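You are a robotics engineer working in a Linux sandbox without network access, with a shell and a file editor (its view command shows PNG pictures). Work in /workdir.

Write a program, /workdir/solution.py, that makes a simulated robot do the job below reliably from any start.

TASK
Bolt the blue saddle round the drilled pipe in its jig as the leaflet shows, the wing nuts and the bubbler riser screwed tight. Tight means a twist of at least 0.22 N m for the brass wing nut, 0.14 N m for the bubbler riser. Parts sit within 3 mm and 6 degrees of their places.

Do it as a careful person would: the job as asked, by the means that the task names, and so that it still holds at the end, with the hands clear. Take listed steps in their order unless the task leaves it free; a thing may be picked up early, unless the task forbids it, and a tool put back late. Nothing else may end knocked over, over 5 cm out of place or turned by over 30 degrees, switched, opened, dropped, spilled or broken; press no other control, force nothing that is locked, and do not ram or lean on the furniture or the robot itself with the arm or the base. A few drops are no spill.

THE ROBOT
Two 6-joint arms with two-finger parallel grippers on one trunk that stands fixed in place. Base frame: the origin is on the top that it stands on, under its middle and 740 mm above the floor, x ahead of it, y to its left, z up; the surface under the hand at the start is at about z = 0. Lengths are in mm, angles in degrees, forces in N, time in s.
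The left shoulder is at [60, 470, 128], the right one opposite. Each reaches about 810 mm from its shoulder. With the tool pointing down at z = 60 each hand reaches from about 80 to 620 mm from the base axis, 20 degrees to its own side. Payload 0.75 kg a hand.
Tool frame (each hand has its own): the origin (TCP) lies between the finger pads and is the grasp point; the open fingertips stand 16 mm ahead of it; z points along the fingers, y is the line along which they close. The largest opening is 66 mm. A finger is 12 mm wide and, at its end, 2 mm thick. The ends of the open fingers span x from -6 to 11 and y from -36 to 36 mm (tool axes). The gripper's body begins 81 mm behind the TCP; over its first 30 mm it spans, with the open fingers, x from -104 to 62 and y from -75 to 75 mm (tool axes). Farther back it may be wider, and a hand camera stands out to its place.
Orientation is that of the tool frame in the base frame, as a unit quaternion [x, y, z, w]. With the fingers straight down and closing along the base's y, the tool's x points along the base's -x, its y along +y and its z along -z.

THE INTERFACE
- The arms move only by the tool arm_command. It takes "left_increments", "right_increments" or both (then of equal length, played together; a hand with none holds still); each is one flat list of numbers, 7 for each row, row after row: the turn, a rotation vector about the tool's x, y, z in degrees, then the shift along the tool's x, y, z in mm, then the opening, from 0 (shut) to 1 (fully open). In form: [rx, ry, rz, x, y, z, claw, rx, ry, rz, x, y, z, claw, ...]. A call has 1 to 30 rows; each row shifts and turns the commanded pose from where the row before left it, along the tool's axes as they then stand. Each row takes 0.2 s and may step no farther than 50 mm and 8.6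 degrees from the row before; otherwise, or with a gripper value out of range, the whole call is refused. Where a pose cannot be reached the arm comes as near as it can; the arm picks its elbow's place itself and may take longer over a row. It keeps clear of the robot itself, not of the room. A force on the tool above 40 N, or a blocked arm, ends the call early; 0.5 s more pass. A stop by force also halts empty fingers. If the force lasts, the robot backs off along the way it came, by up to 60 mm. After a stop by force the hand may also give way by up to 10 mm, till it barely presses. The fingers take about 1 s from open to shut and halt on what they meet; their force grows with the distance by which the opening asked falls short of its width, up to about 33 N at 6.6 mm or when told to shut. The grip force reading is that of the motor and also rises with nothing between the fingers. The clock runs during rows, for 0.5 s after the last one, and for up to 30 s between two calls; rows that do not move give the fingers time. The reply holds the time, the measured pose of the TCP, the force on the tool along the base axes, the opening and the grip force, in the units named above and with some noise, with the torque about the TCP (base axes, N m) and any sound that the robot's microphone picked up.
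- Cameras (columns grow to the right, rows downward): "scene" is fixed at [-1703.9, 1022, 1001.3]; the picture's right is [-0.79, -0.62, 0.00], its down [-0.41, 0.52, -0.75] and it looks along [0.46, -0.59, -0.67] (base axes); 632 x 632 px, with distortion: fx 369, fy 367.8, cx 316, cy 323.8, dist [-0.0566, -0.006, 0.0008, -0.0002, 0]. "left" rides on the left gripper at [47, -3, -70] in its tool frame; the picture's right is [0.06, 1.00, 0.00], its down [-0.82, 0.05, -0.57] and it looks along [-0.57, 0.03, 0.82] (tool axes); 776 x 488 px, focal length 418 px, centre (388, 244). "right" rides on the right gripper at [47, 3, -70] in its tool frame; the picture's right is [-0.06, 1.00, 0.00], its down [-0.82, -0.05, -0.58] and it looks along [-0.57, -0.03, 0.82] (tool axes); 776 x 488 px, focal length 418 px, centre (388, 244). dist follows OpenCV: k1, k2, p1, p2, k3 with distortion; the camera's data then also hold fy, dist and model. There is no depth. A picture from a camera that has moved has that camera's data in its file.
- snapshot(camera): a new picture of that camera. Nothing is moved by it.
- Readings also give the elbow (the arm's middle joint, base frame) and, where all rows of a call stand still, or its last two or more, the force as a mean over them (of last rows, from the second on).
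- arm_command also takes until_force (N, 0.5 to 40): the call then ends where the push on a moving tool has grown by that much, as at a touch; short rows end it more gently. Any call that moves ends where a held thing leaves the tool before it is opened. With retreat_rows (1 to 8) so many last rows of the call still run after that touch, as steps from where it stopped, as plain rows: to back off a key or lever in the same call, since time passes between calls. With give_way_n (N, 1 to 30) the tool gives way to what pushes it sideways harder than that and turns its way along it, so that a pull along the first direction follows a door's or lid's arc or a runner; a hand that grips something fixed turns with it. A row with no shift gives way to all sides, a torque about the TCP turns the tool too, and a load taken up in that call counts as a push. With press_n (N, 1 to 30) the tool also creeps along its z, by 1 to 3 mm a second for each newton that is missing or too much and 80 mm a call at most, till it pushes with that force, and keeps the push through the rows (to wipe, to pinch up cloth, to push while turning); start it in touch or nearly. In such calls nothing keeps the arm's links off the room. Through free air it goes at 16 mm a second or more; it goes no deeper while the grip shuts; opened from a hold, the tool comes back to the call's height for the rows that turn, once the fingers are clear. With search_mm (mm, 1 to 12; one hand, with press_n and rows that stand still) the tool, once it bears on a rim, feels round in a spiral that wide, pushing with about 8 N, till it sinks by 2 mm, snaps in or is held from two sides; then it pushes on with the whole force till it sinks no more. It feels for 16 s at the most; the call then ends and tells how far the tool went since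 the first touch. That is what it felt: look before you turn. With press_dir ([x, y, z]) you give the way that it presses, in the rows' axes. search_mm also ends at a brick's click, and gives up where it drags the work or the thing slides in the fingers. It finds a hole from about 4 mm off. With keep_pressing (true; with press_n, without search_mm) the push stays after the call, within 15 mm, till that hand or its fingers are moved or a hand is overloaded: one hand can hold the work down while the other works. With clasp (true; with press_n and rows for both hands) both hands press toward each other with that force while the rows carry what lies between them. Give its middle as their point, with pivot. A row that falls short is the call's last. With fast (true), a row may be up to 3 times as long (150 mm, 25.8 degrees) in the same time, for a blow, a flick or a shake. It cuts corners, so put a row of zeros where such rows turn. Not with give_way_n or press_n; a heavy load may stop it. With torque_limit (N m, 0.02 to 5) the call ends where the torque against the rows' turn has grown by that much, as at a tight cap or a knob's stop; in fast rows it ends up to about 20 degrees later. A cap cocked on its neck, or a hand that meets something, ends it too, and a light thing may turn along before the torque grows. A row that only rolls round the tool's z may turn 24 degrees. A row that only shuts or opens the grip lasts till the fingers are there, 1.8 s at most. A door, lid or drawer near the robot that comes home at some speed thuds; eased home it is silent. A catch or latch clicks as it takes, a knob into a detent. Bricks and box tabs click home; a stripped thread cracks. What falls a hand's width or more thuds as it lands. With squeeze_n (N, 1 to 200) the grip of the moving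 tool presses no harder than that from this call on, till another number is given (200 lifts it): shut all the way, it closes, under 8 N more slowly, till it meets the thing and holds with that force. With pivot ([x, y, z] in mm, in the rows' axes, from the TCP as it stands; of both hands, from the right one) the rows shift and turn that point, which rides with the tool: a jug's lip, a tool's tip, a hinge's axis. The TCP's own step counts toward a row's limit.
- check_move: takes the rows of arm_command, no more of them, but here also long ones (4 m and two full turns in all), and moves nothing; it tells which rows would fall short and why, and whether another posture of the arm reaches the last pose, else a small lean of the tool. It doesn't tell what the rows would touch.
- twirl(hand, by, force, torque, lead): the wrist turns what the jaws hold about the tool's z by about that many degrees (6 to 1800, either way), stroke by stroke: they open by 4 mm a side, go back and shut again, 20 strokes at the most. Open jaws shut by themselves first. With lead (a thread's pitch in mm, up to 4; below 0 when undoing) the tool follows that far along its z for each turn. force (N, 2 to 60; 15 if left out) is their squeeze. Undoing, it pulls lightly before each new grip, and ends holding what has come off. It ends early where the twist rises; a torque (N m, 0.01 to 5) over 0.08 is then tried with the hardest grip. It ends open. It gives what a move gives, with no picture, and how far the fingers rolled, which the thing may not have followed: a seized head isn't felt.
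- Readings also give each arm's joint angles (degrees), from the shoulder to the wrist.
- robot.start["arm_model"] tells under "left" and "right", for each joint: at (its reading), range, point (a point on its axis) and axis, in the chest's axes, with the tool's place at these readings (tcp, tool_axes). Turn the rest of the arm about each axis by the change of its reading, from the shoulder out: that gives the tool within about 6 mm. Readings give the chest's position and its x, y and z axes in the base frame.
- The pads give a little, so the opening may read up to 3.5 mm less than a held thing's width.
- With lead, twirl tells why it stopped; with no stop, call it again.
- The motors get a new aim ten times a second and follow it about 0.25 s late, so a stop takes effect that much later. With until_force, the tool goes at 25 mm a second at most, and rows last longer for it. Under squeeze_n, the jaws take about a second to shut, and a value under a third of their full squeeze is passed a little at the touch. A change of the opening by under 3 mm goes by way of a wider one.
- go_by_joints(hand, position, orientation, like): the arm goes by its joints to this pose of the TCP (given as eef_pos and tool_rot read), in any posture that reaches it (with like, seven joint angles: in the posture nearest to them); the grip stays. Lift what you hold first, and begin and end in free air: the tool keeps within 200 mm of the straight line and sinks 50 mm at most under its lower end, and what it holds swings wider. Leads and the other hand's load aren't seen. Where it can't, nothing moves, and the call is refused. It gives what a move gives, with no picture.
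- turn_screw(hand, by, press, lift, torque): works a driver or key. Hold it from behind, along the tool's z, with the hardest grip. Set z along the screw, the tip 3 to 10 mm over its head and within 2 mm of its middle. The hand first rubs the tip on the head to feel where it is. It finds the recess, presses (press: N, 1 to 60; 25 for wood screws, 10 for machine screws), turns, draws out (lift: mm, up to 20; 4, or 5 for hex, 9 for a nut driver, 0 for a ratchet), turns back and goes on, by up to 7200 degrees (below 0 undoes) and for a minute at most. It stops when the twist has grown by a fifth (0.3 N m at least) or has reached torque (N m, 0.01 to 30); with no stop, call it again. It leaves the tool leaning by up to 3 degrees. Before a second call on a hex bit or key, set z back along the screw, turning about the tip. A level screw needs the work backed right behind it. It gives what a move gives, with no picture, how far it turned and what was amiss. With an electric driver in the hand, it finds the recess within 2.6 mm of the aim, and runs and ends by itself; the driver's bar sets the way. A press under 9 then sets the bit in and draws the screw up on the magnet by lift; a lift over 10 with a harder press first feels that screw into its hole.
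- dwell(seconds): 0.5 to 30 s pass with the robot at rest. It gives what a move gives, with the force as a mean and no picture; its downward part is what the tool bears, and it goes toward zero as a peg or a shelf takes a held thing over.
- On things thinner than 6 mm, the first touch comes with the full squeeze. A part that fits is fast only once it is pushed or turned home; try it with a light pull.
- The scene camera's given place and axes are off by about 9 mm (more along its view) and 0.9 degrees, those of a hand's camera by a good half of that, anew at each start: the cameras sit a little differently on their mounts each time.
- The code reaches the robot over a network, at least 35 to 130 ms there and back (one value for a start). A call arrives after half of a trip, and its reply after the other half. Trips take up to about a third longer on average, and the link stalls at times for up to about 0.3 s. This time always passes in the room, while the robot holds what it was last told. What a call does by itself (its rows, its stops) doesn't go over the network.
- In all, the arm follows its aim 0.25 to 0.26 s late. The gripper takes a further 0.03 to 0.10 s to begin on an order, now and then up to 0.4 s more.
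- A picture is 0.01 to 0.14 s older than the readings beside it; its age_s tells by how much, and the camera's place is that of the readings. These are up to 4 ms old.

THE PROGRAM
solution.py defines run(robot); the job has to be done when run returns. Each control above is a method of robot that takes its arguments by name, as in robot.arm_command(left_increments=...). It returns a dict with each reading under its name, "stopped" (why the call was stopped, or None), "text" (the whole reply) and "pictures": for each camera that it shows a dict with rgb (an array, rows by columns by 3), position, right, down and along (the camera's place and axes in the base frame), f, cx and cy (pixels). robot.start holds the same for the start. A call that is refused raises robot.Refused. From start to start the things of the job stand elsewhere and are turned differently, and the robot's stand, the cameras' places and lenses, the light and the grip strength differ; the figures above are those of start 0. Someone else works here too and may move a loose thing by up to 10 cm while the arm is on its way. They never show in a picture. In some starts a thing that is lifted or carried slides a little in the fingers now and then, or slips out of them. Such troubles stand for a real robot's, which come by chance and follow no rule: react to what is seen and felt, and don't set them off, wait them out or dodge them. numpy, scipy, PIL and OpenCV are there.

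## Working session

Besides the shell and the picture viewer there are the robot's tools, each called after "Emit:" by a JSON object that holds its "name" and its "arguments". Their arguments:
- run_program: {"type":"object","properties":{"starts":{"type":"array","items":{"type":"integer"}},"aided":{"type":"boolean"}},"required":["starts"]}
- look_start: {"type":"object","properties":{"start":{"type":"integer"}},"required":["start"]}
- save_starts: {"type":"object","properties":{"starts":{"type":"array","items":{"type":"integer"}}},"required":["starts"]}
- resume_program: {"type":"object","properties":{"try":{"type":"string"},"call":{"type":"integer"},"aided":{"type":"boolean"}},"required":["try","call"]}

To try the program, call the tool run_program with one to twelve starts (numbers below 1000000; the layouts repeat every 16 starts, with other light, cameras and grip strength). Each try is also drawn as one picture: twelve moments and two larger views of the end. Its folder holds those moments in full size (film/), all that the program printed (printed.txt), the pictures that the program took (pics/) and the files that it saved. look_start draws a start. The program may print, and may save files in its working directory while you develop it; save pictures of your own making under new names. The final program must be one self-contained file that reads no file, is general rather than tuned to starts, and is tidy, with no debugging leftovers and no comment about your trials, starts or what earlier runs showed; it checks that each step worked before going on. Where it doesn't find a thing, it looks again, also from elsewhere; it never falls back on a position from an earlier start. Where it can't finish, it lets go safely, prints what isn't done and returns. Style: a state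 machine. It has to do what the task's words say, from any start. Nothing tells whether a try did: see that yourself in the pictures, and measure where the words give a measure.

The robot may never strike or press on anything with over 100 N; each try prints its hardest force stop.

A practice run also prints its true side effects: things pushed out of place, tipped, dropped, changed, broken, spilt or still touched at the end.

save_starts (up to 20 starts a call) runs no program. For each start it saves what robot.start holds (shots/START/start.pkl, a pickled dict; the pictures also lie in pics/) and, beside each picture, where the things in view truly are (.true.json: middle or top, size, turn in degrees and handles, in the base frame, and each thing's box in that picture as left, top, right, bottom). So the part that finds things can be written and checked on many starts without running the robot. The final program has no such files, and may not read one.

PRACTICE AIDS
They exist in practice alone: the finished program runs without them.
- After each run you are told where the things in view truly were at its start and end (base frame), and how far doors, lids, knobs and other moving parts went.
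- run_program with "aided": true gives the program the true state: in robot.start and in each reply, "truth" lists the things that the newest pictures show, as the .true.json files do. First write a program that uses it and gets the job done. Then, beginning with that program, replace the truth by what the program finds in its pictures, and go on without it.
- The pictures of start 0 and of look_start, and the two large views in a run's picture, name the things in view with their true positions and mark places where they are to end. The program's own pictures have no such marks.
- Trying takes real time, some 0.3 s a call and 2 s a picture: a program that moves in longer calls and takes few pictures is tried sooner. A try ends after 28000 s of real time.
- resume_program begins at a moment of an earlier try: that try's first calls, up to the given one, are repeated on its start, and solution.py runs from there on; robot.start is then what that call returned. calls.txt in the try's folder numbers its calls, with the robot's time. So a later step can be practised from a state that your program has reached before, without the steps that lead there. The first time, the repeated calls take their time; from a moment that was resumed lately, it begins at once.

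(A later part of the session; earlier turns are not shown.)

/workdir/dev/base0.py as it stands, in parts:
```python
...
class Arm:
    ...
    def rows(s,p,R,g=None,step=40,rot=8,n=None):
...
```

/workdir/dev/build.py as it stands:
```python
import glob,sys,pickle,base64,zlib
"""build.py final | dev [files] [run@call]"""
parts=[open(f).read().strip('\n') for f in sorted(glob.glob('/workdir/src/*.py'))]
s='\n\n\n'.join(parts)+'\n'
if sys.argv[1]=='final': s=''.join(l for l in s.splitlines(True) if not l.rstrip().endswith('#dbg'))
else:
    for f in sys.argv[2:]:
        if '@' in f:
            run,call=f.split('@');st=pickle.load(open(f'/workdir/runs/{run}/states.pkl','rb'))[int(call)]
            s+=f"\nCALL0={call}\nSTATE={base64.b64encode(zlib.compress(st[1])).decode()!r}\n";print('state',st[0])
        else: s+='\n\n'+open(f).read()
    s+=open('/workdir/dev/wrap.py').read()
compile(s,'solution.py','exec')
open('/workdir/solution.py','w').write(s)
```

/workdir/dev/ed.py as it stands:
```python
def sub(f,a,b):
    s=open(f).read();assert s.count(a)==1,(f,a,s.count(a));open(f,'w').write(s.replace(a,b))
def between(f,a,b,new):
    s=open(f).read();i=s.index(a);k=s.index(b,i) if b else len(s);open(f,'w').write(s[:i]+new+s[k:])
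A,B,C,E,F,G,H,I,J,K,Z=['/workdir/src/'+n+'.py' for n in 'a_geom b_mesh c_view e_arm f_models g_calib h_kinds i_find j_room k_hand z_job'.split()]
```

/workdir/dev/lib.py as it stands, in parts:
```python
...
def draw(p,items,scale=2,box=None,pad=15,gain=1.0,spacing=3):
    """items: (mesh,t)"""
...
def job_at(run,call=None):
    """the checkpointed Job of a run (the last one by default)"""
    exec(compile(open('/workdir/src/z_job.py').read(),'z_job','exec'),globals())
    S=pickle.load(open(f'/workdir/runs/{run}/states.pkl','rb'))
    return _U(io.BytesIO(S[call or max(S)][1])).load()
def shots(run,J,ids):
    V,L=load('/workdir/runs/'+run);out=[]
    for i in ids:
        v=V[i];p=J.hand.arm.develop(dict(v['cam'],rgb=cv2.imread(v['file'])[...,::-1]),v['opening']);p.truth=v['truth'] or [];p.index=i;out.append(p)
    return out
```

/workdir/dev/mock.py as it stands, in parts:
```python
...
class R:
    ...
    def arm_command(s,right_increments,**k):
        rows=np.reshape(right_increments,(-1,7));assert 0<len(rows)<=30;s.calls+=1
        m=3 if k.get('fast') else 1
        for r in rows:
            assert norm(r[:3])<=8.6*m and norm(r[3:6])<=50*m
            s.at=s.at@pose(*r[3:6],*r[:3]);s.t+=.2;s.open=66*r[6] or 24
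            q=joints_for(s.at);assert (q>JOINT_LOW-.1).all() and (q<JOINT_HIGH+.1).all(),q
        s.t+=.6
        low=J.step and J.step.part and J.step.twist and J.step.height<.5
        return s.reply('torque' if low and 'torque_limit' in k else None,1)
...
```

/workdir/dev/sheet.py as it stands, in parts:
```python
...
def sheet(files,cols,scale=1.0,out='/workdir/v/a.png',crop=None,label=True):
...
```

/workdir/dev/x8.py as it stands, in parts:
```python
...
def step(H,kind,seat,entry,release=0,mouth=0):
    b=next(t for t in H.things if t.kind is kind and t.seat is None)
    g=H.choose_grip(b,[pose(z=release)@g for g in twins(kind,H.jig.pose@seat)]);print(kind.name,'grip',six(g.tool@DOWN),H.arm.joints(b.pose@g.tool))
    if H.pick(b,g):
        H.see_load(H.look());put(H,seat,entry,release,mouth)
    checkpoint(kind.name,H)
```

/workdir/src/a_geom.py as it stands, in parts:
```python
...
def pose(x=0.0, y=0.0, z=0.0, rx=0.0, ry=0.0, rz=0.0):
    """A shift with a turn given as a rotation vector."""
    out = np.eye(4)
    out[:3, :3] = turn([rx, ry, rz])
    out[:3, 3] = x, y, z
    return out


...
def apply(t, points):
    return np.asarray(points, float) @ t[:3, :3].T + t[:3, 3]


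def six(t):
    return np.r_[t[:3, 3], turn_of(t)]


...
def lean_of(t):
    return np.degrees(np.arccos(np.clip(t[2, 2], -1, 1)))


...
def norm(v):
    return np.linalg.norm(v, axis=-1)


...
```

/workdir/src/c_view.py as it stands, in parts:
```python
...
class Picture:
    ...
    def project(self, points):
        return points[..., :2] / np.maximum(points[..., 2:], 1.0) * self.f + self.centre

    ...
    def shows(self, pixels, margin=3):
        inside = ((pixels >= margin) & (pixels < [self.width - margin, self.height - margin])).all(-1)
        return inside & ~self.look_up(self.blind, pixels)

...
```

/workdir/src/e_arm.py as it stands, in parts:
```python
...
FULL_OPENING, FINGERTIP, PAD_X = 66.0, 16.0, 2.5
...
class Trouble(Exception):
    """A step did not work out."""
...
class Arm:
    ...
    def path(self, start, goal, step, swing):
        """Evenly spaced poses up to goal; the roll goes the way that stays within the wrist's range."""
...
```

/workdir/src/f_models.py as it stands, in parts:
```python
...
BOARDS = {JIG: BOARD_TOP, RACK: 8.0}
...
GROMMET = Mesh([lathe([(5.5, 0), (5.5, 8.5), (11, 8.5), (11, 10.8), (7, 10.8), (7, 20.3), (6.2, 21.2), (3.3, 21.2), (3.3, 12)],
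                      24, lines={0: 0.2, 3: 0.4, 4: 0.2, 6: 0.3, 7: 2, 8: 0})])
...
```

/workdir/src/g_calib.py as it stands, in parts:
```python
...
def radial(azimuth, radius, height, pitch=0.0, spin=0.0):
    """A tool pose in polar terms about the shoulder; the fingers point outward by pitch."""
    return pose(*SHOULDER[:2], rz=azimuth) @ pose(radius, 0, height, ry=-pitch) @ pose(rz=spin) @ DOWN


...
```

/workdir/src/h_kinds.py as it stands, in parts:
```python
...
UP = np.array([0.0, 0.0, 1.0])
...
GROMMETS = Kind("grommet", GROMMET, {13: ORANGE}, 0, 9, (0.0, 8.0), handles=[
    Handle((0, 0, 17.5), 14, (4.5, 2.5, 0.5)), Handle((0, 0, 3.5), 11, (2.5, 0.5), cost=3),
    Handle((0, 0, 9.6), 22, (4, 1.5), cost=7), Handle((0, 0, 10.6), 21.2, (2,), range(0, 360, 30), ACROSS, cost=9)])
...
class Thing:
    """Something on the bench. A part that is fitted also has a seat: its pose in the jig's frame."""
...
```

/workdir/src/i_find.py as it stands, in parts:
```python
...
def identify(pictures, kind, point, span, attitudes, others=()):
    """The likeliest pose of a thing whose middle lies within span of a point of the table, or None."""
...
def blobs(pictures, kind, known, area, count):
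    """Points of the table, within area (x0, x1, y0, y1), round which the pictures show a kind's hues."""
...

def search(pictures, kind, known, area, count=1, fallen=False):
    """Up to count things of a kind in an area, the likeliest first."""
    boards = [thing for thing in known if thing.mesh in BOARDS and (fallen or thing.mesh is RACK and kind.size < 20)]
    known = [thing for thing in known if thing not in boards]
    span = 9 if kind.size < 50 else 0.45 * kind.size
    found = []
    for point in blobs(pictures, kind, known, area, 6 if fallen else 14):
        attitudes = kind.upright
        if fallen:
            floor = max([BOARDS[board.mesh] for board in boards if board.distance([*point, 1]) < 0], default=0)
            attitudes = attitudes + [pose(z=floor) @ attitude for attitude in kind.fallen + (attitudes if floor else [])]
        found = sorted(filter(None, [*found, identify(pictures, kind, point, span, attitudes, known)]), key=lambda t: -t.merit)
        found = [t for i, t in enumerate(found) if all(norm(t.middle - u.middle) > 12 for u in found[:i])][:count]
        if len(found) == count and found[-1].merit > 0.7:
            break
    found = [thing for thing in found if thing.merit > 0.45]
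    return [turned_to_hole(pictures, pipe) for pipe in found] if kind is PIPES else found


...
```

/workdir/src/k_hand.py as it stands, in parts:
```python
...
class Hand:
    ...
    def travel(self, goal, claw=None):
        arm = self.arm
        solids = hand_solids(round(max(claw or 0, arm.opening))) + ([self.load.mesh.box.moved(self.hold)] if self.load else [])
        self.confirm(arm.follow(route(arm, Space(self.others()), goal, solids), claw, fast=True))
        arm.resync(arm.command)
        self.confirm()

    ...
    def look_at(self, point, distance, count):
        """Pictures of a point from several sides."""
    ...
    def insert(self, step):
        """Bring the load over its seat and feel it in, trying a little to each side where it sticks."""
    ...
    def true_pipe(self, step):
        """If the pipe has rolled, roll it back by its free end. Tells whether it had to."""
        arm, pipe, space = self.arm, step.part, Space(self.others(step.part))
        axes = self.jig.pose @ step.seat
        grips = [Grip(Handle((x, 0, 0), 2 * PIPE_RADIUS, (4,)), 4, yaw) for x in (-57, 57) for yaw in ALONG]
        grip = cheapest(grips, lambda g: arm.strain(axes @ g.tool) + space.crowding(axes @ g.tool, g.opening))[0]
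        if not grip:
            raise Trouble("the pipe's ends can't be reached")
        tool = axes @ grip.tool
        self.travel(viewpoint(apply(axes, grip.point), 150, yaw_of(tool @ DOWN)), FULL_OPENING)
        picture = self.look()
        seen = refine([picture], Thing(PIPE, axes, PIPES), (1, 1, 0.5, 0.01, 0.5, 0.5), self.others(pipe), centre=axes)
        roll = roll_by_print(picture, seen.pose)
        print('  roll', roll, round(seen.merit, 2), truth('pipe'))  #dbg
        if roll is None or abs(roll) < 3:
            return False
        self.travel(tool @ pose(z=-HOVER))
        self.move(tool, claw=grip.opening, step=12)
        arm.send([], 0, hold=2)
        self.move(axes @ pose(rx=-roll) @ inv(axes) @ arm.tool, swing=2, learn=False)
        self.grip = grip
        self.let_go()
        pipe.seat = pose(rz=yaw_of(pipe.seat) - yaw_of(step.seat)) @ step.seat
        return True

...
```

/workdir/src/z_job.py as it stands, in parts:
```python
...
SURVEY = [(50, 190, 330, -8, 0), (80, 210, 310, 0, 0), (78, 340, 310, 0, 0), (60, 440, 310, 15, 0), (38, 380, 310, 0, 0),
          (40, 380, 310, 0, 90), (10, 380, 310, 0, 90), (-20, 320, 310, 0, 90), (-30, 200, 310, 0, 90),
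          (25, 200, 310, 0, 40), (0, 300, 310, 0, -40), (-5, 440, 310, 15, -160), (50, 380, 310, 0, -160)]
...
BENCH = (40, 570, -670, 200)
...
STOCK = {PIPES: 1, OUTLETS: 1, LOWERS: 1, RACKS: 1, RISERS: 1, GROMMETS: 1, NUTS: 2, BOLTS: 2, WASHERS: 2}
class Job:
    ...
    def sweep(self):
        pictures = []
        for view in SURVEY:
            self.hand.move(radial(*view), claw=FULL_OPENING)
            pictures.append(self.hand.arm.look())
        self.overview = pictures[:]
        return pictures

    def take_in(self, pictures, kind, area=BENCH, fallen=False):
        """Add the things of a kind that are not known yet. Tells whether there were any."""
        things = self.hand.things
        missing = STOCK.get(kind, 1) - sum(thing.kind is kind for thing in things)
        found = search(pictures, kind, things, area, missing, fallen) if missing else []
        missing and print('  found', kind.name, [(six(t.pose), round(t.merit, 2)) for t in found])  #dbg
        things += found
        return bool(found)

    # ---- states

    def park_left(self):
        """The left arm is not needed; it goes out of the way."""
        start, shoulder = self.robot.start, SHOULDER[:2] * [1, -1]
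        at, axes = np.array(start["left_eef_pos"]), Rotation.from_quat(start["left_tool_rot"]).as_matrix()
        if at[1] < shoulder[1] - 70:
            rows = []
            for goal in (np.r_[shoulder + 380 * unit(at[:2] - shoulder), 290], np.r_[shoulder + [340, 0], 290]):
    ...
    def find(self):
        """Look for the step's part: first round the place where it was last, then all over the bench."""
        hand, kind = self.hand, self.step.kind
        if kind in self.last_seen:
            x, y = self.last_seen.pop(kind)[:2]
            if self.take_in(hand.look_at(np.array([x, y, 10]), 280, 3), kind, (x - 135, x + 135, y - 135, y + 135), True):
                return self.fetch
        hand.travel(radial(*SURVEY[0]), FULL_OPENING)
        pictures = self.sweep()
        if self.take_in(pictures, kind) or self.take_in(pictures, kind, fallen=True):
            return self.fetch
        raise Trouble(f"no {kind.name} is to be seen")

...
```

View /workdir/v/a.png

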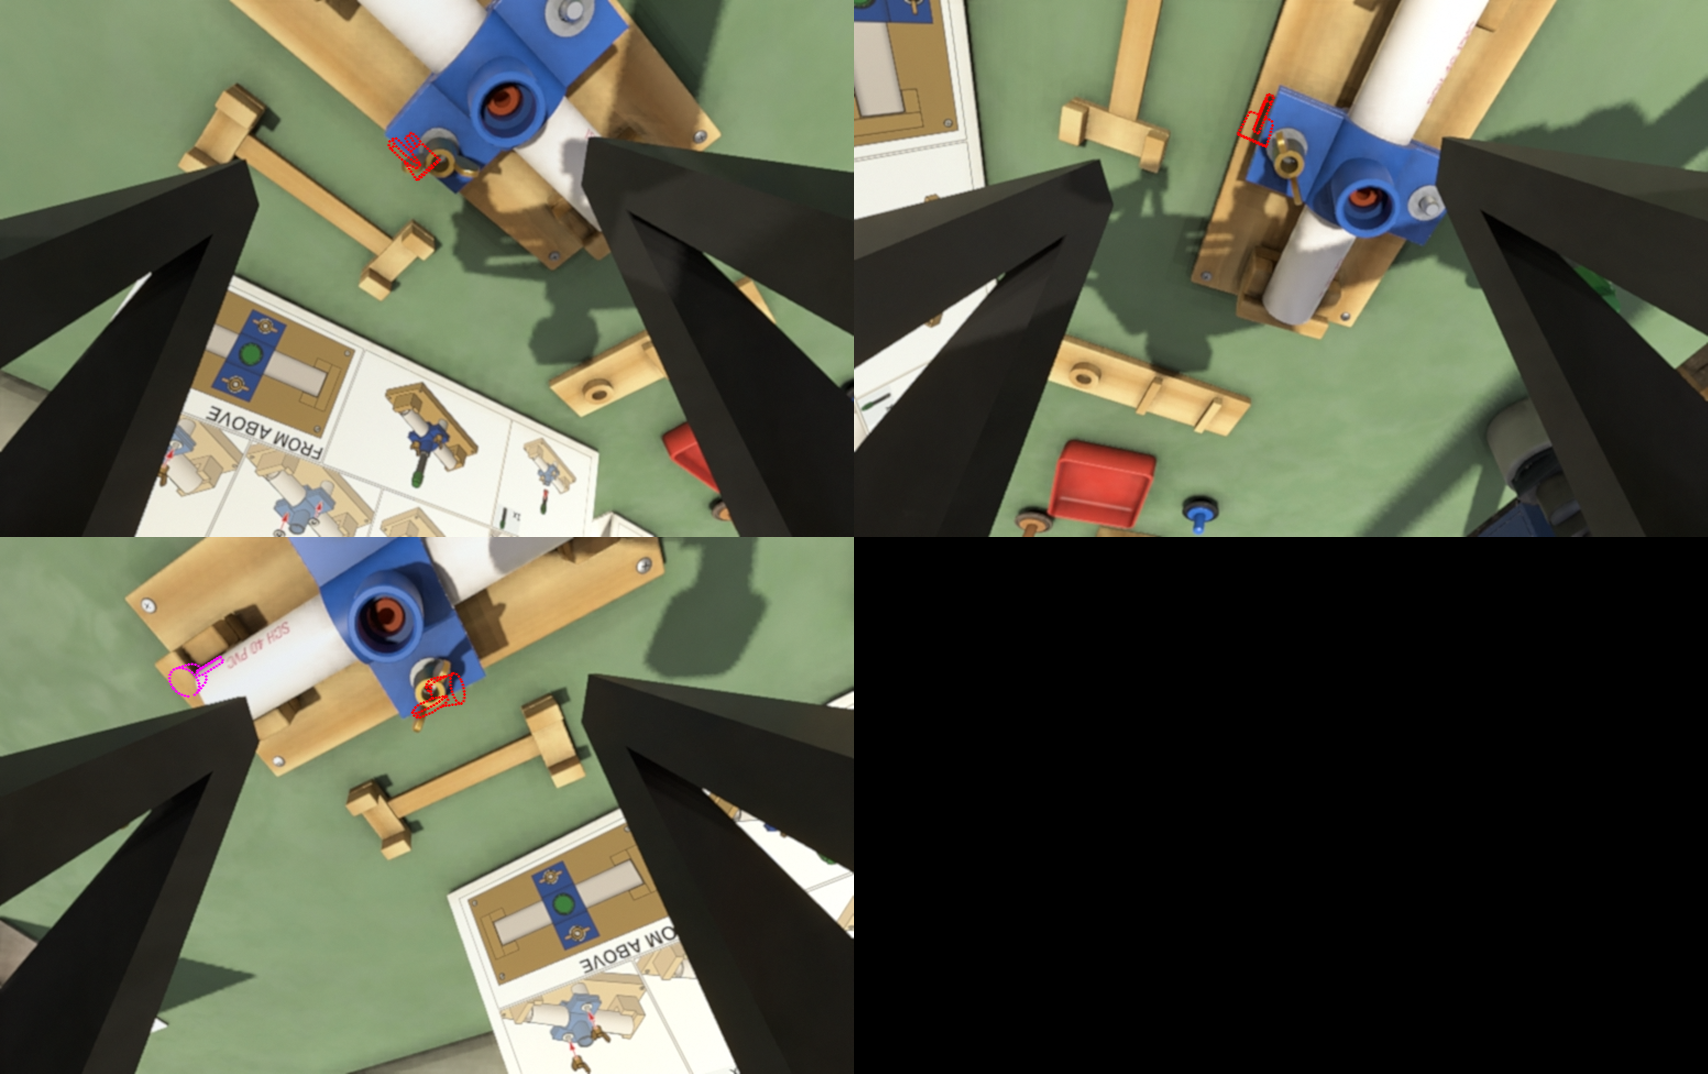

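```bash
cd /workdir && python3 - <<'EOF'
import sys;sys.path.insert(0,'dev')
from ed import *
sub(I,'''def search(pictures, kind, known, area, count=1, fallen=False):
    """Up to count things of a kind in an area, the likeliest first."""''','''def square(point, span):
    return point[0] - span, point[0] + span, point[1] - span, point[1] + span


def search(pictures, kind, known, area, count=1, fallen=False, least=0.45):
    """Up to count things of a kind in an area, the likeliest first."""''')
sub(I,'if thing.merit > 0.45]','if thing.merit > least]')
between(Z,'    def take_in(','    # ---- states','''    def take_in(self, pictures, kind, **how):
        """Add the things of a kind that are not known yet. Tells whether there were any."""
        things = self.hand.things
        missing = STOCK.get(kind, 1) - sum(thing.kind is kind for thing in things)
        found = search(pictures, kind, things, BENCH, missing, **how) if missing else []
        missing and print('  found', kind.name, [(six(t.pose), round(t.merit, 2)) for t in found])  #dbg
        things += found
        return bool(found)

    def pursue(self, pictures, kind, area):
        """Add one thing of a kind, however it lies. What the pictures leave in doubt is looked at from nearer by."""
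        hand = self.hand
        for hint in search(pictures, kind, hand.things, area, 3, fallen=True, least=0.3):
            print('  hint', kind.name, six(hint.pose), round(lean_of(hint.pose)), round(hint.merit, 2))  #dbg
            found = [hint] if hint.merit > 0.62 else search(
                hand.look_at(hint.middle, 180, 3), kind, hand.things, square(hint.middle, 25), fallen=True, least=0.52)
            print('  found', kind.name, [(six(t.pose), round(lean_of(t.pose)), round(t.merit, 2)) for t in found])  #dbg
            if found:
                hand.things += found
                return True
        return False

''')
between(Z,'        if kind in self.last_seen:\n            x, y','        raise Trouble(f"no {kind.name}','''        if kind in self.last_seen:
            point = self.last_seen.pop(kind) * [1, 1, 0] + 10 * UP
            if self.pursue(hand.look_at(point, 280, 3), kind, square(point, 135)):
                return self.fetch
        hand.travel(radial(*SURVEY[0]), FULL_OPENING)
        pictures = self.sweep()
        if self.take_in(pictures, kind, least=0.55) or self.pursue(pictures, kind, BENCH):
            return self.fetch
''')
sub(K,'if roll is None or abs(roll) < 3:','if roll is None or abs(roll) < 4:')
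EOF
python3 dev/build.py dev && timeout 500 python3 dev/mock.py 020_start3 42 | grep -vE '^ +(at|load|pick|settled|shut|gate|seated|twist|drive) ' | tail -50
```

```text
>> tighten wing nut 603.8
  wound 180 True -3.4
>> choose wing nut 619.6
>> tighten wing nut 619.6
  wound 180 True -4.0
>> choose wing nut 635.4
>> tighten wing nut 635.4
  wound 180 True -4.0
>> choose wing nut 651.2
>> tighten wing nut 651.2
  wound 180 True -4.6
TROUBLE the wing nut does not get tight
>> recover wing nut 667.0
>> choose wing nut 669.4
>> review wing nut 669.4
>> choose wing nut 669.4
>> tighten wing nut 669.4
  wound 180 True -4.6
TROUBLE the wing nut does not get tight
>> recover wing nut 685.2
>> choose wing nut 687.6
>> review wing nut 687.6
>> choose wing nut 687.6
>> tighten wing nut 687.6
  wound 180 True -5.2
TROUBLE the wing nut does not get tight
>> recover wing nut 703.4
>> choose wing nut 705.8
>> review wing nut 705.8
>> choose wing nut 705.8
>> tighten wing nut 705.8
  wound 180 True -5.2
TROUBLE the wing nut does not get tight
>> recover wing nut 721.6
>> choose wing nut 724.0
>> review wing nut 724.0
>> choose wing nut 724.0
>> tighten wing nut 724.0
  wound 180 True -5.9
TROUBLE the wing nut does not get tight
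>> recover wing nut 739.8
>> choose wing nut 742.2
>> review wing nut 742.2
>> choose wing nut 742.2
>> tighten wing nut 742.2
  wound 180 True -5.9
TROUBLE the wing nut does not get tight
>> give_up wing nut 758.0
Not done: wing nut, wing nut, bubbler riser - the wing nut does not get tight
388 98 11.543358325958252
```

```bash
cd /workdir && python3 - <<'EOF'
s=open('dev/mock.py').read()
s=s.replace("        m=3 if k.get('fast') else 1\n","        m=3 if k.get('fast') else 1\n        if J.step and J.step.part and J.step.twist and J.step.height<.5 and 'torque_limit' in k: rows=rows[:1]\n")
open('dev/mock.py','w').write(s)
EOF
timeout 500 python3 dev/mock.py 020_start3 42 | grep -vE '^ +(at|load|pick|settled|shut|gate|seated|twist|drive) |>> choose' | tail -60 | cut -c1-150
```

```text
>> review saddle outlet 125.6
>> check grommet 125.6
>> true_pipe saddle outlet 125.6
  roll 0 0.8 
>> fetch saddle outlet 127.2
  grip saddle outlet 0.0 (array([ 0.,  0., 37.]), array([2.5, 0. , 8. ]), (np.int64(180), np.int64(0), np.int64(0), np.int64(0)))
>> fit saddle outlet 136.0
>> check saddle outlet 153.2
>> fetch washer 153.2
  grip washer 6.7 (array([0. , 0. , 0.9]), array([ 2.5,  0. , 12.5]), (np.int64(285), np.int64(24), np.int64(0), np.int64(0)))
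>> fit washer 162.6
>> check washer 176.0
>> fetch washer 176.0
  grip washer 5.8 (array([0. , 0. , 0.9]), array([ 2.5,  0. , 12.5]), (np.int64(270), np.int64(12), np.int64(0), np.int64(0)))
>> fit washer 184.6
>> check washer 200.0
>> fetch wing nut 200.0
  grip wing nut 1.2 (array([0., 0., 6.]), array([ 2.5,  0. , 13. ]), (np.int64(0), np.int64(0), np.int64(0), np.int64(0)))
>> fit wing nut 208.6
    regrip 24 [  -0.07    0.99    7.47    0.11    0.08 -155.77] 
>> check wing nut 232.2
>> fetch wing nut 232.2
  grip wing nut 1.2 (array([0., 0., 6.]), array([ 2.5,  0. , 13. ]), (np.int64(0), np.int64(0), np.int64(0), np.int64(0)))
>> fit wing nut 241.2
    regrip 24 [   0.09    0.07    7.09    0.09   -0.05 -146.61] 
>> check wing nut 265.4
>> true_pipe wing nut 265.4
  roll 0 0.8 
>> tighten wing nut 268.8
  wound 822 False 4.1
>> tighten wing nut 300.8
  wound 822 False 4.1
>> tighten wing nut 333.8
  wound 900 False 1.0
>> tighten wing nut 372.0
  wound 900 False 1.0
>> tighten wing nut 410.2
  wound 147 True 0.5
>> tighten wing nut 430.4
  wound 147 True 0.5
>> tighten wing nut 449.0
  wound 179 True -0.1
>> tighten wing nut 469.0
  wound 179 True -0.1
>> tighten wing nut 489.0
  wound -33 True 0.0
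>> tighten wing nut 497.8
  wound -33 True 0.0
>> fetch bubbler riser 506.6
  grip bubbler riser 1.2 (array([ 0.,  0., 72.]), array([2.5, 0. , 8. ]), (np.int64(75), np.int64(0), np.int64(0), np.int64(0)))
>> fit bubbler riser 514.8
    regrip 24 [   0.01   -0.      5.97    0.03   -0.05 -151.21] 
>> check bubbler riser 538.4
>> tighten bubbler riser 538.4
  wound 1281 False -0.4
>> tighten bubbler riser 603.2
  wound 5 True -0.5
>> finish None 611.4
Done: the saddle is bolted round the pipe; the wing nuts and the riser are tight.
334 92 11.468316555023193
```

Emit:
{"name": "run_program", "arguments": {"starts": [21]}}

```text
start 21: the program ran to its end; ended at 917 s after 644 calls; force stops 0; side effects: none; picture: runs/023_start21/film.png
truly, at the start (base frame, mm): lower saddle half middle [160.0, -40.0, 10.0], turned 0.0 degrees; drilled pipe middle [420.0, -96.0, 25.0], turned -91.0 degrees; orange grommet middle [437.0, 110.0, 10.0], turned -111.0 degrees; saddle outlet middle [109.0, -263.0, 22.0], turned 24.0 degrees; saddle bolt middle [291.0, 44.0, 15.0], turned 32.0 degrees; saddle washer middle [285.0, 107.0, 17.0], turned -93.0 degrees; saddle washer middle [340.0, 104.0, 17.0], turned -93.0 degrees; brass wing nut middle [374.0, -227.0, 12.0], turned 98.0 degrees; brass wing nut middle [344.0, -354.0, 12.0], turned -157.0 degrees; bubbler riser middle [450.0, -431.0, 44.0], turned 168.0 degrees; washer board middle [340.0, 104.0, 8.0], turned -93.0 degrees; pipe rest middle [419.0, -96.0, 11.0], turned -91.0 degrees; new diaphragm middle [270.0, 245.0, 16.0], turned -90.0 degrees; tray middle [380.0, 225.0, 12.0], turned -90.0 degrees; saddle leaflet middle [578.0, -156.0, 133.0], turned -90.0 degrees; test gauge middle [245.0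, -600.0, 44.0], turned -90.0 degrees
truly, at the end (base frame, mm): lower saddle half middle [301.0, -190.0, 36.0], turned -90.0 degrees; drilled pipe middle [301.0, -189.0, 48.0], turned -90.0 degrees; orange grommet middle [319.0, -509.0, 10.0], turned 26.0 degrees; saddle outlet middle [109.0, -263.0, 22.0], turned 24.0 degrees; saddle bolt middle [261.0, -190.0, 51.0], turned 30.0 degrees; saddle washer middle [285.0, 107.0, 17.0], turned -93.0 degrees; saddle washer middle [340.0, 104.0, 17.0], turned -93.0 degrees; brass wing nut middle [374.0, -227.0, 12.0], turned 98.0 degrees; brass wing nut middle [344.0, -354.0, 12.0], turned -157.0 degrees; bubbler riser middle [450.0, -431.0, 44.0], turned 168.0 degrees; test gauge middle [245.0, -600.0, 44.0], turned -90.0 degrees; pump parts board middle [160.0, -600.0, 10.0], turned -90.0 degrees; orange barrel seal middle [75.0, -600.0, 18.0], turned -90.0 degrees; valve leaflet middle [629.0, 460.0, 133.0], turned -90.0 degrees; torn diaphragm middle [440.0, 330.0, 16.0], turned -90.0 degrees; green valve bonnet middle [350.0, 650.0, 29.0], turned -90.0 degrees
>> give_up grommet 914.4
Not done: grommet, saddle outlet, washer, washer, wing nut, wing nut, bubbler riser - the grommet is not where it was
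 cpu 160
```

```bash
cd /workdir && cat > dev/g.sh <<'EOF'
#!/bin/bash
# g.sh RUN REGEX : matching lines of a log, compactly
grep -E "$2" /workdir/runs/$1/out.txt | sed 's/np.float64//g; s/np.int64//g; s/array//g; s/  */ /g' | cut -c1-${W:-170}
EOF
chmod +x dev/g.sh; W=190 dev/g.sh 023_start21 '.' | grep -vE '>> choose' | awk 'NR>10' | head -230
```

```text
 found wing nut [(([ 346.32, -358.31, -0.3 , 0.06, -0.04, 23.08]), (0.87)), (([ 376.85, -231.04, -0.35, -0.15, -0.22, 97.46]), (0.82))]
 found bolt [(([ 182.76, -183.31, -1.4 , -0.01, 0.07, 37.43]), (0.78)), (([296.69, 40.65, -1.15, 0.02, -0.04, 5.43]), (0.68))]
 found washer [(([290.99, 103.37, 15.46, 0.02, -0. , 0.43]), (0.8)), (([346.19, 99.89, 15.18, 0.05, -0.03, 0.42]), (0.8))]
== choose bolt @ call 50 shot 20
>> fetch bolt 74.6
 grip bolt 0.0 (([ 0., 0., 24.]), ([2.5, 0. , 9. ]), ((30), (0), (0), (0)))
 pick 16 True 0.85 0.89 [ 0.61 -0.29 0.3 0.1 0.02 6.15]
 pick 2 True 0.82 0.82 [-0.05 0. -0.01 0.1 -0.13 0.65]
 settled [ 0.02 -0.33 -0.2 -0.56 0.05 0.34]
 shut 6.2 29.3 [ 0.22 -1.51 -0.88 -0.67 -0.18 0.5 ]
 load 0.61 6.2 [ 0.35 -0.16 -0.02 0.25 0.28 0.85]
>> fit bolt 104.8
 load 0.75 6.2 [-0.12 0.01 0.12 0.17 -0.18 0.46]
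 load 0.68 6.2 [ 0.05 -0.16 -0.1 0.31 0.06 0.64]
 gate 5 (0, 0) 0 jig 0.7855137166635439 [ 0.46 0.2 6.42 0.04 -0.21 0.19]
 at [-0.16 -0.02 1.71 -0.12 0.34 0.06] [-0.6, -0.5, 1.3]
 at [-0.31 -0.3 -0.68 -0.43 0.61 0.1 ] [-1.4, -0.5, 5.0]
 load 0.67 6.2 [ 0.9 0.34 0.17 -0.79 1.89 0.41]
>> check bolt 134.2
 seated bolt 0.6 0.6 [-0.76 -0.19 0.08 -1.27 2.09 0.4 ] [39.25 -0.2 35.08 -1.3 2.08 0.12] []
== choose bolt @ call 90 shot 27
>> fetch bolt 134.2
 grip bolt 0.6 (([ 0., 0., 24.]), ([2.5, 0. , 9. ]), ((60), (-12), (0), (0)))
 pick 16 True 0.81 0.84 [-0.04 -0.33 0.07 0.14 -0.22 -3.85]
 pick 2 True 0.81 0.82 [ 0.17 0.11 -0.55 -0.01 0.03 -0.17]
 settled [-0.6 -0.24 -0.09 -0.08 0.1 -0.27]
 shut 6.3 29.9 [-0.4 -0.04 0.2 -0.08 0.1 -0.27]
 load 0.7 6.3 [-0.05 0.08 -0.03 -0.06 -0.27 0.15]
>> fit bolt 151.9
 load 0.81 6.3 [0.39 0.09 1.75 0.15 0.38 1.72]
 load 0.76 6.3 [ 0.02 -0.02 -0.11 0.16 -0.08 0.52]
 gate 5 (0, 0) 0 jig 0.8531485530434544 [ 0.34 0.5 7.16 -0.02 -0.08 0.24]
 at [ 0.46 0.13 2.37 -0.46 0.2 0.36] [-0.3, -0.8, 1.0]
 at [-0.3 -0.24 -0.44 -0.7 0.6 0.33] [-2.1, -2.1, 5.5]
 load 0.62 6.3 [0.02 0.02 0.01 0.02 0.08 0.37]
>> check bolt 174.0
 seated bolt 0.75 0.75 [-0.22 -0.15 -0.06 0.16 -0.18 -0.63] [-40.22 -0.16 34.94 0.16 -0.18 -0.69] []
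 seated bolt 0.0 0.0 [ 0. -0. -0. 0. -0. -0.] [39.25 -0.2 35.08 -1.3 2.08 0.12] []
== choose lower saddle half @ call 124 shot 34
>> fetch lower saddle half 174.0
 grip lower saddle half 1.0 (([0. , 0. , 3.5]), ([ 2.5, 0. , 14. ]), ((90), (0), (0), (0)))
 pick 16 True 0.91 0.92 [-0.02 -0.35 -0.17 -0. 0.3 0.02]
 pick 2 True 0.92 0.92 [ 0.06 0.08 -0.06 0.15 -0.16 0.01]
 settled [ 0.82 1.3 -1.28 -0.01 -0.26 0.24]
 shut 47.5 29.3 [-2.77 1.32 -1.09 -0.09 -0.01 0.48]
 load 0.84 47.5 [ 0.29 0.11 -0.1 -0.18 0.01 -0.18]
>> fit lower saddle half 185.9
 load 0.85 47.5 [-0.01 -0.08 0.02 0.33 -0.03 0.11]
 load 0.85 47.5 [ 0.01 0. -0.01 0.03 -0. -0.01]
 gate 25.6 (0, 0) 0 jig 0.503383527940886 [-0.03 0.11 27.55 -0.03 0.06 0.05]
 at [-0.14 -0.54 22.28 -0.48 0.41 0.18] [-2.0, -1.1, 0.9]
 at [ 0.11 -0.74 14.76 -0.12 -0.03 -0.35] [0.9, -0.2, 1.7]
 at [-0.46 -0.34 8.65 -0.11 0.09 -0.09] [0.3, -0.2, 1.8]
 at [-0.22 0.21 3.14 0.02 0.11 -0.07] [0.2, 0.4, 1.0]
 at [-0.63 -0.28 0.15 -0.21 0.46 -0.06] [-2.2, -2.2, 3.4]
 load 0.75 47.5 [-0.01 0.02 0.01 -0.1 -0.11 -0.02]
>> check lower saddle half 206.0
 seated lower saddle half 0.92 0.92 [-0.52 0.23 -0.43 0.15 0.02 -0.02] [ -0.52 0.23 25.07 0.1 0.13 -90.03] []
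 seated bolt 0.0 0.0 [ 0. 0. 0. -0. -0. 0.] [-40.22 -0.16 34.94 0.16 -0.18 -0.69] []
 seated bolt 0.86 0.86 [-0.34 0.21 -0.15 1.07 -1.61 0.05] [38.9 0.01 34.93 -0.22 0.48 0.17] []
== choose pipe @ call 153 shot 41
>> fetch pipe 206.0
 grip pipe 2.5 (([0., 0., 0.]), ([ 2.5, 0. , 11.5]), ((0), (0), (0), (0)))
 pick 16 True 0.94 0.95 [-0.11 -0.16 0.58 -0.32 1.56 -0.02]
 pick 2 True 0.92 0.92 [ 0.07 -0.02 -0.33 0.16 -0.17 0. ]
 settled [ 0.31 0.6 0.56 -0.26 -0.01 0.32]
 shut 32.5 29.5 [-0.62 0.29 -1.67 -0.02 0.23 0.09]
 load 0.84 32.5 [ 0.7 -0.11 -0.34 0.14 0.17 0.04]
>> fit pipe 217.0
 load 0.96 32.5 [-0.08 0.01 0.15 0.04 0.03 -0. ]
 load 0.95 32.5 [-0.01 -0.02 -0. 0.05 -0.04 0.01]
 gate 20 (0, 0) 0 jig 0.48028506888889627 [ 0.37 0.28 21.58 0.1 0.19 -0.07]
 at [ 0.3 0.22 17.2 -0.22 0.53 -0.06] [-0.8, -0.7, 0.9]
 at [ 0.19 -0.23 12.69 -0.05 0.37 -0.03] [0.8, 0.1, 0.0]
 at [ 0.52 0.43 8.89 0.13 0.06 -0.01] [0.9, 0.5, 0.9]
 at [ 0.37 0.06 4.51 -0.27 0.31 0. ] [-2.3, -3.3, 2.9]
 load 0.95 32.5 [-0.01 0.02 0.02 -0.01 0.01 -0.02]
>> check pipe 247.0
 seated pipe 0.96 0.96 [ 1.36 0.7 -0.01 -0.16 1.88 -0.08] [ 1.36 0.72 47.59 1.34 1.62 89.96] []
 seated bolt 0.85 0.85 [ 0.65 0.18 -0.03 0.19 0.68 1.48] [-39.57 0.03 34.92 0.35 0.5 0.79] []
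 seated bolt 0.82 0.82 [ 1.22 -0.47 0.11 -0.27 0.3 2.25] [40.12 -0.45 35.05 -0.5 0.77 2.41] []
== choose grommet @ call 190 shot 48
>> fetch grommet 247.0
 grip grommet 0.8 (([ 0. , 0. , 17.5]), ([ 2.5, 0. , 11.5]), ((270), (12), (0), (0)))
 pick 16 True 0.1 0.11 [-0.21 0.23 -0.1 0.02 -0.08 1.32]
TROUBLE the grommet is not where it was
>> recover grommet 254.9
== choose grommet @ call 195 shot 49
>> fetch grommet 257.5
>> find grommet 257.5
 hint grommet [ 162.87 -745.14 16.37 -111.89 43.09 22.1 ] 119 0.39
 found grommet []
 hint grommet [ 198.92 -745.61 15.48 -113.8 37.75 22.45] 119 0.35
 found grommet []
 hint grommet [ 88.29 -602.96 3.78 -36.56 -23.73 97.73] 38 0.32
 found grommet []
 found grommet [(([ 76.14, -600.77, 7.8 , -0. , -0.01, -0.42]), (0.58))]
>> fetch grommet 342.0
 grip grommet 2.4 (([ 0. , 0. , 17.5]), ([ 2.5, 0. , 11.5]), ((285), (24), (0), (0)))
 pick 16 True 0.22 0.23 [-0.85 -2.5 0.54 -0.05 -0.08 3.53]
TROUBLE the grommet is not where it was
>> recover grommet 351.6
== choose grommet @ call 264 shot 75
>> fetch grommet 354.2
>> find grommet 354.2
 hint grommet [ 162.63 -745.49 15.45 -114.07 36.39 23.24] 118 0.38
 found grommet []
 hint grommet [ 181.26 -745.32 16.01 -113.22 37.64 22.8 ] 118 0.36
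 found grommet []
 hint grommet [ 210.8 -746.04 15.13 -114.6 36.94 22.69] 119 0.35
 found grommet []
 found grommet [(([ 71.49, -609.27, -0.03, -0. , 0. , 0.34]), (0.55))]
>> fetch grommet 438.2
 grip grommet 0.6 (([ 0. , 0. , 17.5]), ([ 2.5, 0. , 11.5]), ((270), (12), (0), (0)))
 pick 16 True 0.16 0.17 [-0.03 -1.82 -0.14 -0.16 -0.17 0.35]
TROUBLE the grommet is not where it was
>> recover grommet 447.8
== choose grommet @ call 333 shot 101
>> fetch grommet 450.4
>> find grommet 450.4
 hint grommet [ 162.85 -745.13 16.43 -111.62 43.61 21.74] 119 0.4
 found grommet []
 hint grommet [ 90.22 -607.57 5.43 -56.99 -15.94 99.53] 51 0.37
 found grommet []
 hint grommet [ 200.76 -745.31 16.92 -119.94 40.8 21.34] 125 0.35
 found grommet []
 found grommet []
 hint grommet [ 74.43 -621.11 4.35 -51.43 26.45 45.68] 56 0.74
 found grommet [(([ 74.43, -621.11, 4.35, -51.43, 26.45, 45.68]), 56, (0.74))]
>> fetch grommet 535.0
 grip grommet 15.4 (([ 0. , 0. , 17.5]), ([ 2.5, 0. , 11.5]), ((-127.13556119244518), (60.0), (0.0), (0.0)))
 pick 16 True 0.23 0.24 [ 0.94 3.76 -1.56 15.72 -0.82 0.43]
TROUBLE the grommet is not where it was
>> recover grommet 552.4
== choose grommet @ call 402 shot 127
>> fetch grommet 555.0
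>> find grommet 555.0
 hint grommet [ 167.5 -744.75 17.17 -116.67 25.38 14.14] 119 0.37
 found grommet []
 hint grommet [ 87.95 -602.75 3.74 -35.34 -22.98 101.45] 37 0.35
 found grommet []
 hint grommet [ 201.19 -745.08 16.48 -111.06 48.59 27.7 ] 119 0.33
 found grommet []
 found grommet [(([ 75.74, -600.39, 7.69, -0.01, -0.01, 0.31]), (0.56))]
>> fetch grommet 642.0
 grip grommet 2.4 (([ 0. , 0. , 17.5]), ([ 2.5, 0. , 11.5]), ((285), (24), (0), (0)))
 pick 16 True 0.19 0.19 [-0.62 -2.47 0.04 -0.12 0.01 -0.35]
TROUBLE the grommet is not where it was
>> recover grommet 652.1
== choose grommet @ call 471 shot 153
>> fetch grommet 654.7
>> find grommet 654.7
 hint grommet [ 162.59 -745.23 15.97 -113.6 36.86 22.46] 118 0.4
 found grommet []
 hint grommet [ 89.92 -607.33 4.93 -55.59 -15.32 100.18] 50 0.35
 found grommet []
 hint grommet [ 175.49 -745.37 16.1 -117.48 11.74 4.51] 118 0.35
 found grommet []
 found grommet [(([ 75.94, -600.67, 7.7 , -0. , -0. , 0.16]), (0.6))]
>> fetch grommet 742.0
 grip grommet 2.4 (([ 0. , 0. , 17.5]), ([ 2.5, 0. , 11.5]), ((285), (24), (0), (0)))
 pick 16 True 0.22 0.23 [-0.95 1.19 -0.19 0.29 0.06 -0.54]
TROUBLE the grommet is not where it was
>> recover grommet 752.3
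== choose grommet @ call 540 shot 179
>> fetch grommet 754.9
>> find grommet 754.9
 hint grommet [ 162.7 -745.59 15.63 -113.97 35.33 23.62] 118 0.38
 found grommet []
 hint grommet [ 178.8 -745.15 16.71 -112.48 38.02 22.13] 117 0.37
 found grommet []
 hint grommet [ 86.84 -605.88 4.09 -39.92 -7.98 113.86] 34 0.36
 found grommet []
 found grommet []
 hint grommet [ 76.1 -610.9 3.51 -31.92 22.61 51.71] 38 0.62
 found grommet []
 hint grommet [436.38 103.37 21.82 -33.76 150.36 -3.6 ] 154 0.43
 found grommet [(([434.88, 106.16, 1.91, -29.63, 46.92, -62.7 ]), 53, (0.73))]
>> fetch grommet 879.5
 grip grommet inf None
 grip grommet 24.7 (([ 0. , 0. , 17.5]), ([ 2.5, 0. , 11.5]), ((-83.86158186404718), (78.0), (0.0), (0.0)))
 pick 16 True 0.73 0.76 [-0.08 -0.6 0.72 -0.64 0.81 0.38]
 pick 2 True 0.72 0.73 [ 0.26 0.03 -0.44 -1.75 -0.39 -1.3 ]
 settled [ 0.38 0.31 -0.4 -0. -0.09 -0.19]
 shut 13.2 29.7 [ 0.65 1.72 2.27 0.57 -0.17 -0.08]
 load 0.63 12.7 [ 1.64 0.18 0.91 0.02 3.63 -0.46]
>> set_down grommet 899.0
 rest [ 325.95 -510.51 5.14 -42.52 -49.07 75.54] 59.718474396038864
 load 0.61 12.7 [ 0.07 0.05 -0.09 -0.01 0.73 -0.14]
== choose grommet @ call 642 shot 214
>> give_up grommet 914.4
Not done: grommet, saddle outlet, washer, washer, wing nut, wing nut, bubbler riser - the grommet is not where it was
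```

View /workdir/runs/023_start21/film.png

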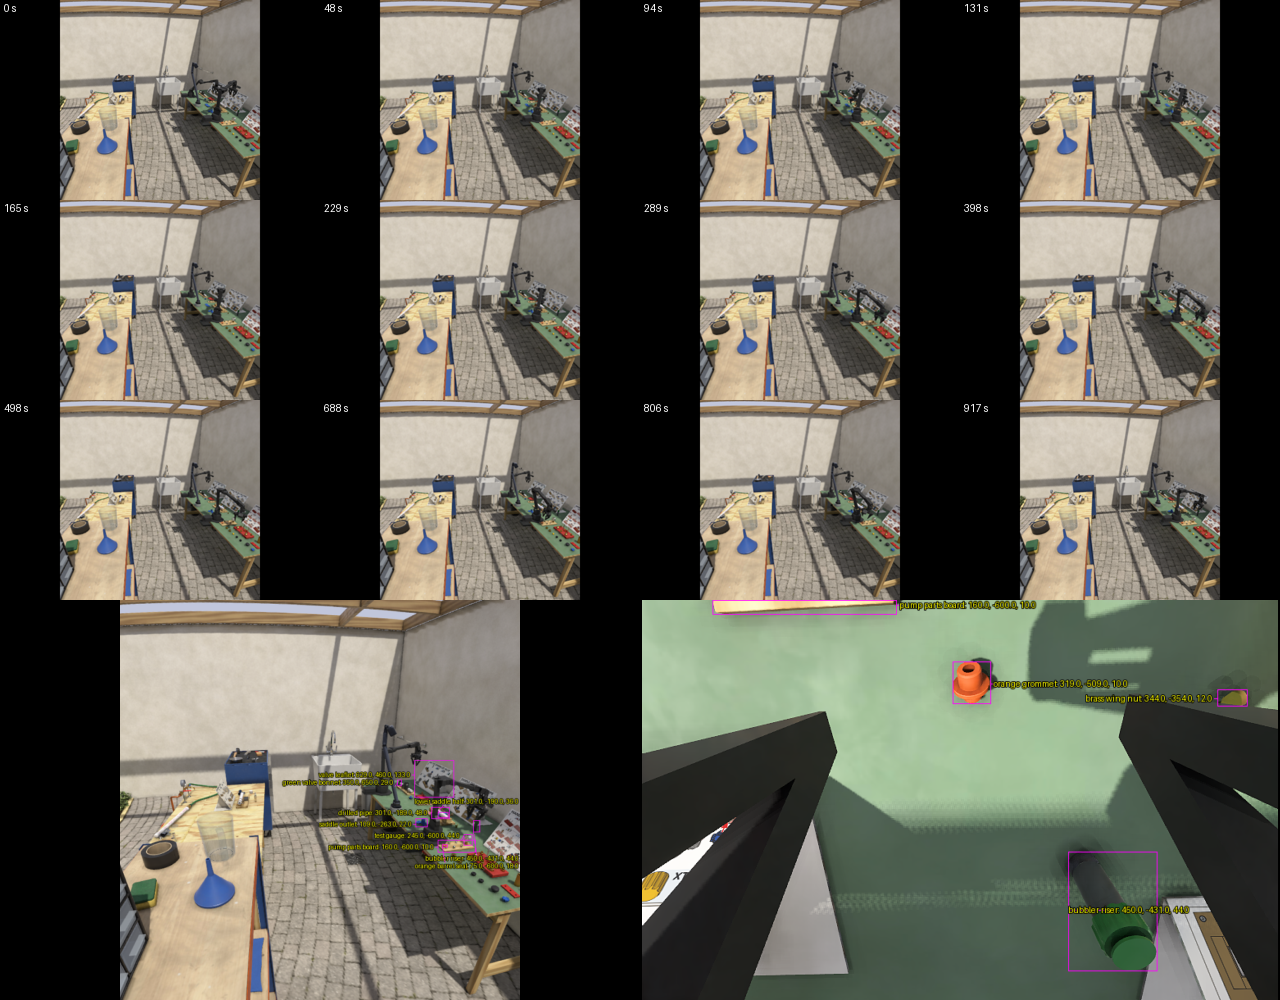

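```bash
cd /workdir/dev && cat > t63.py <<'EOF'
from lib import *
import time
run='023_start21';J=job_at(run,50);P=shots(run,J,range(20))
known=[t for t in J.hand.things if t.kind is not GROMMETS]
print([(t.kind and t.kind.name,t.pose[:3,3]) for t in J.hand.things])
kn=[t for t in known if t.mesh not in BOARDS]
B=blobs(P,GROMMETS,kn,BENCH,14);print(np.array(B))
G=Thing(GROMMET,pose(434.88,106.16,1.91,-29.63,46.92,-62.7),GROMMETS)
ims=[]
for p in P:
    c=apply(p.view,G.middle);u=p.project(c)
    if p.shows(u[None])[0] and c[2]>0:
        print(p.index,u,norm(c));ims.append(cv2.resize(draw(p,[(GROMMET,p.view@G.pose)],5,[u[0]-30,u[1]-30,u[0]+30,u[1]+30]),(300,300)))
sheet(ims,4,1)
for b in B[:8]:
    t0=time.time();t=identify(P,GROMMETS,b,9,GROMMETS.upright+GROMMETS.fallen,kn);print(b,t and (t.middle,round(lean_of(t.pose)),round(t.merit,2),round(t.support,2),round(t.share,2)),round(time.time()-t0,1))
print(len(GROMMETS.fallen),set(round(lean_of(a)) for a in GROMMETS.fallen))
EOF
python3 t63.py
```

```text
[(None, array([  60., -470.,    0.])), (None, array([0., 0., 0.])), (None, array([ 303.53, -193.21,    0.  ])), (None, array([ 488., -160.,    0.])), (None, array([ 361., -840.,    0.])), ('pipe', array([ 424.57, -100.88,   23.86])), ('saddle outlet', array([ 111.59, -264.76,   -0.46])), ('lower saddle half', array([164.34, -41.41,  -0.93])), ('washer board', array([346.14, 100.18,  -1.29])), ('bubbler riser', array([ 451.73, -435.72,    0.03])), ('grommet', array([  69.86, -607.83,    0.22])), ('wing nut', array([ 346.32, -358.31,   -0.3 ])), ('wing nut', array([ 376.85, -231.04,   -0.35])), ('bolt', array([ 182.76, -183.31,   -1.4 ])), ('bolt', array([296.69,  40.65,  -1.15])), ('washer', array([290.99, 103.37,  15.46])), ('washer', array([346.19,  99.89,  15.18])), ('pipe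 rest', array([ 424.57, -100.88,    0.  ]))]Traceback (most recent call last):
  File "/workdir/dev/t63.py", line 7, in <module>
    B=blobs(P,GROMMETS,kn,BENCH,14);print(np.array(B))
                          ^^^^^
NameError: name 'BENCH' is not defined
```

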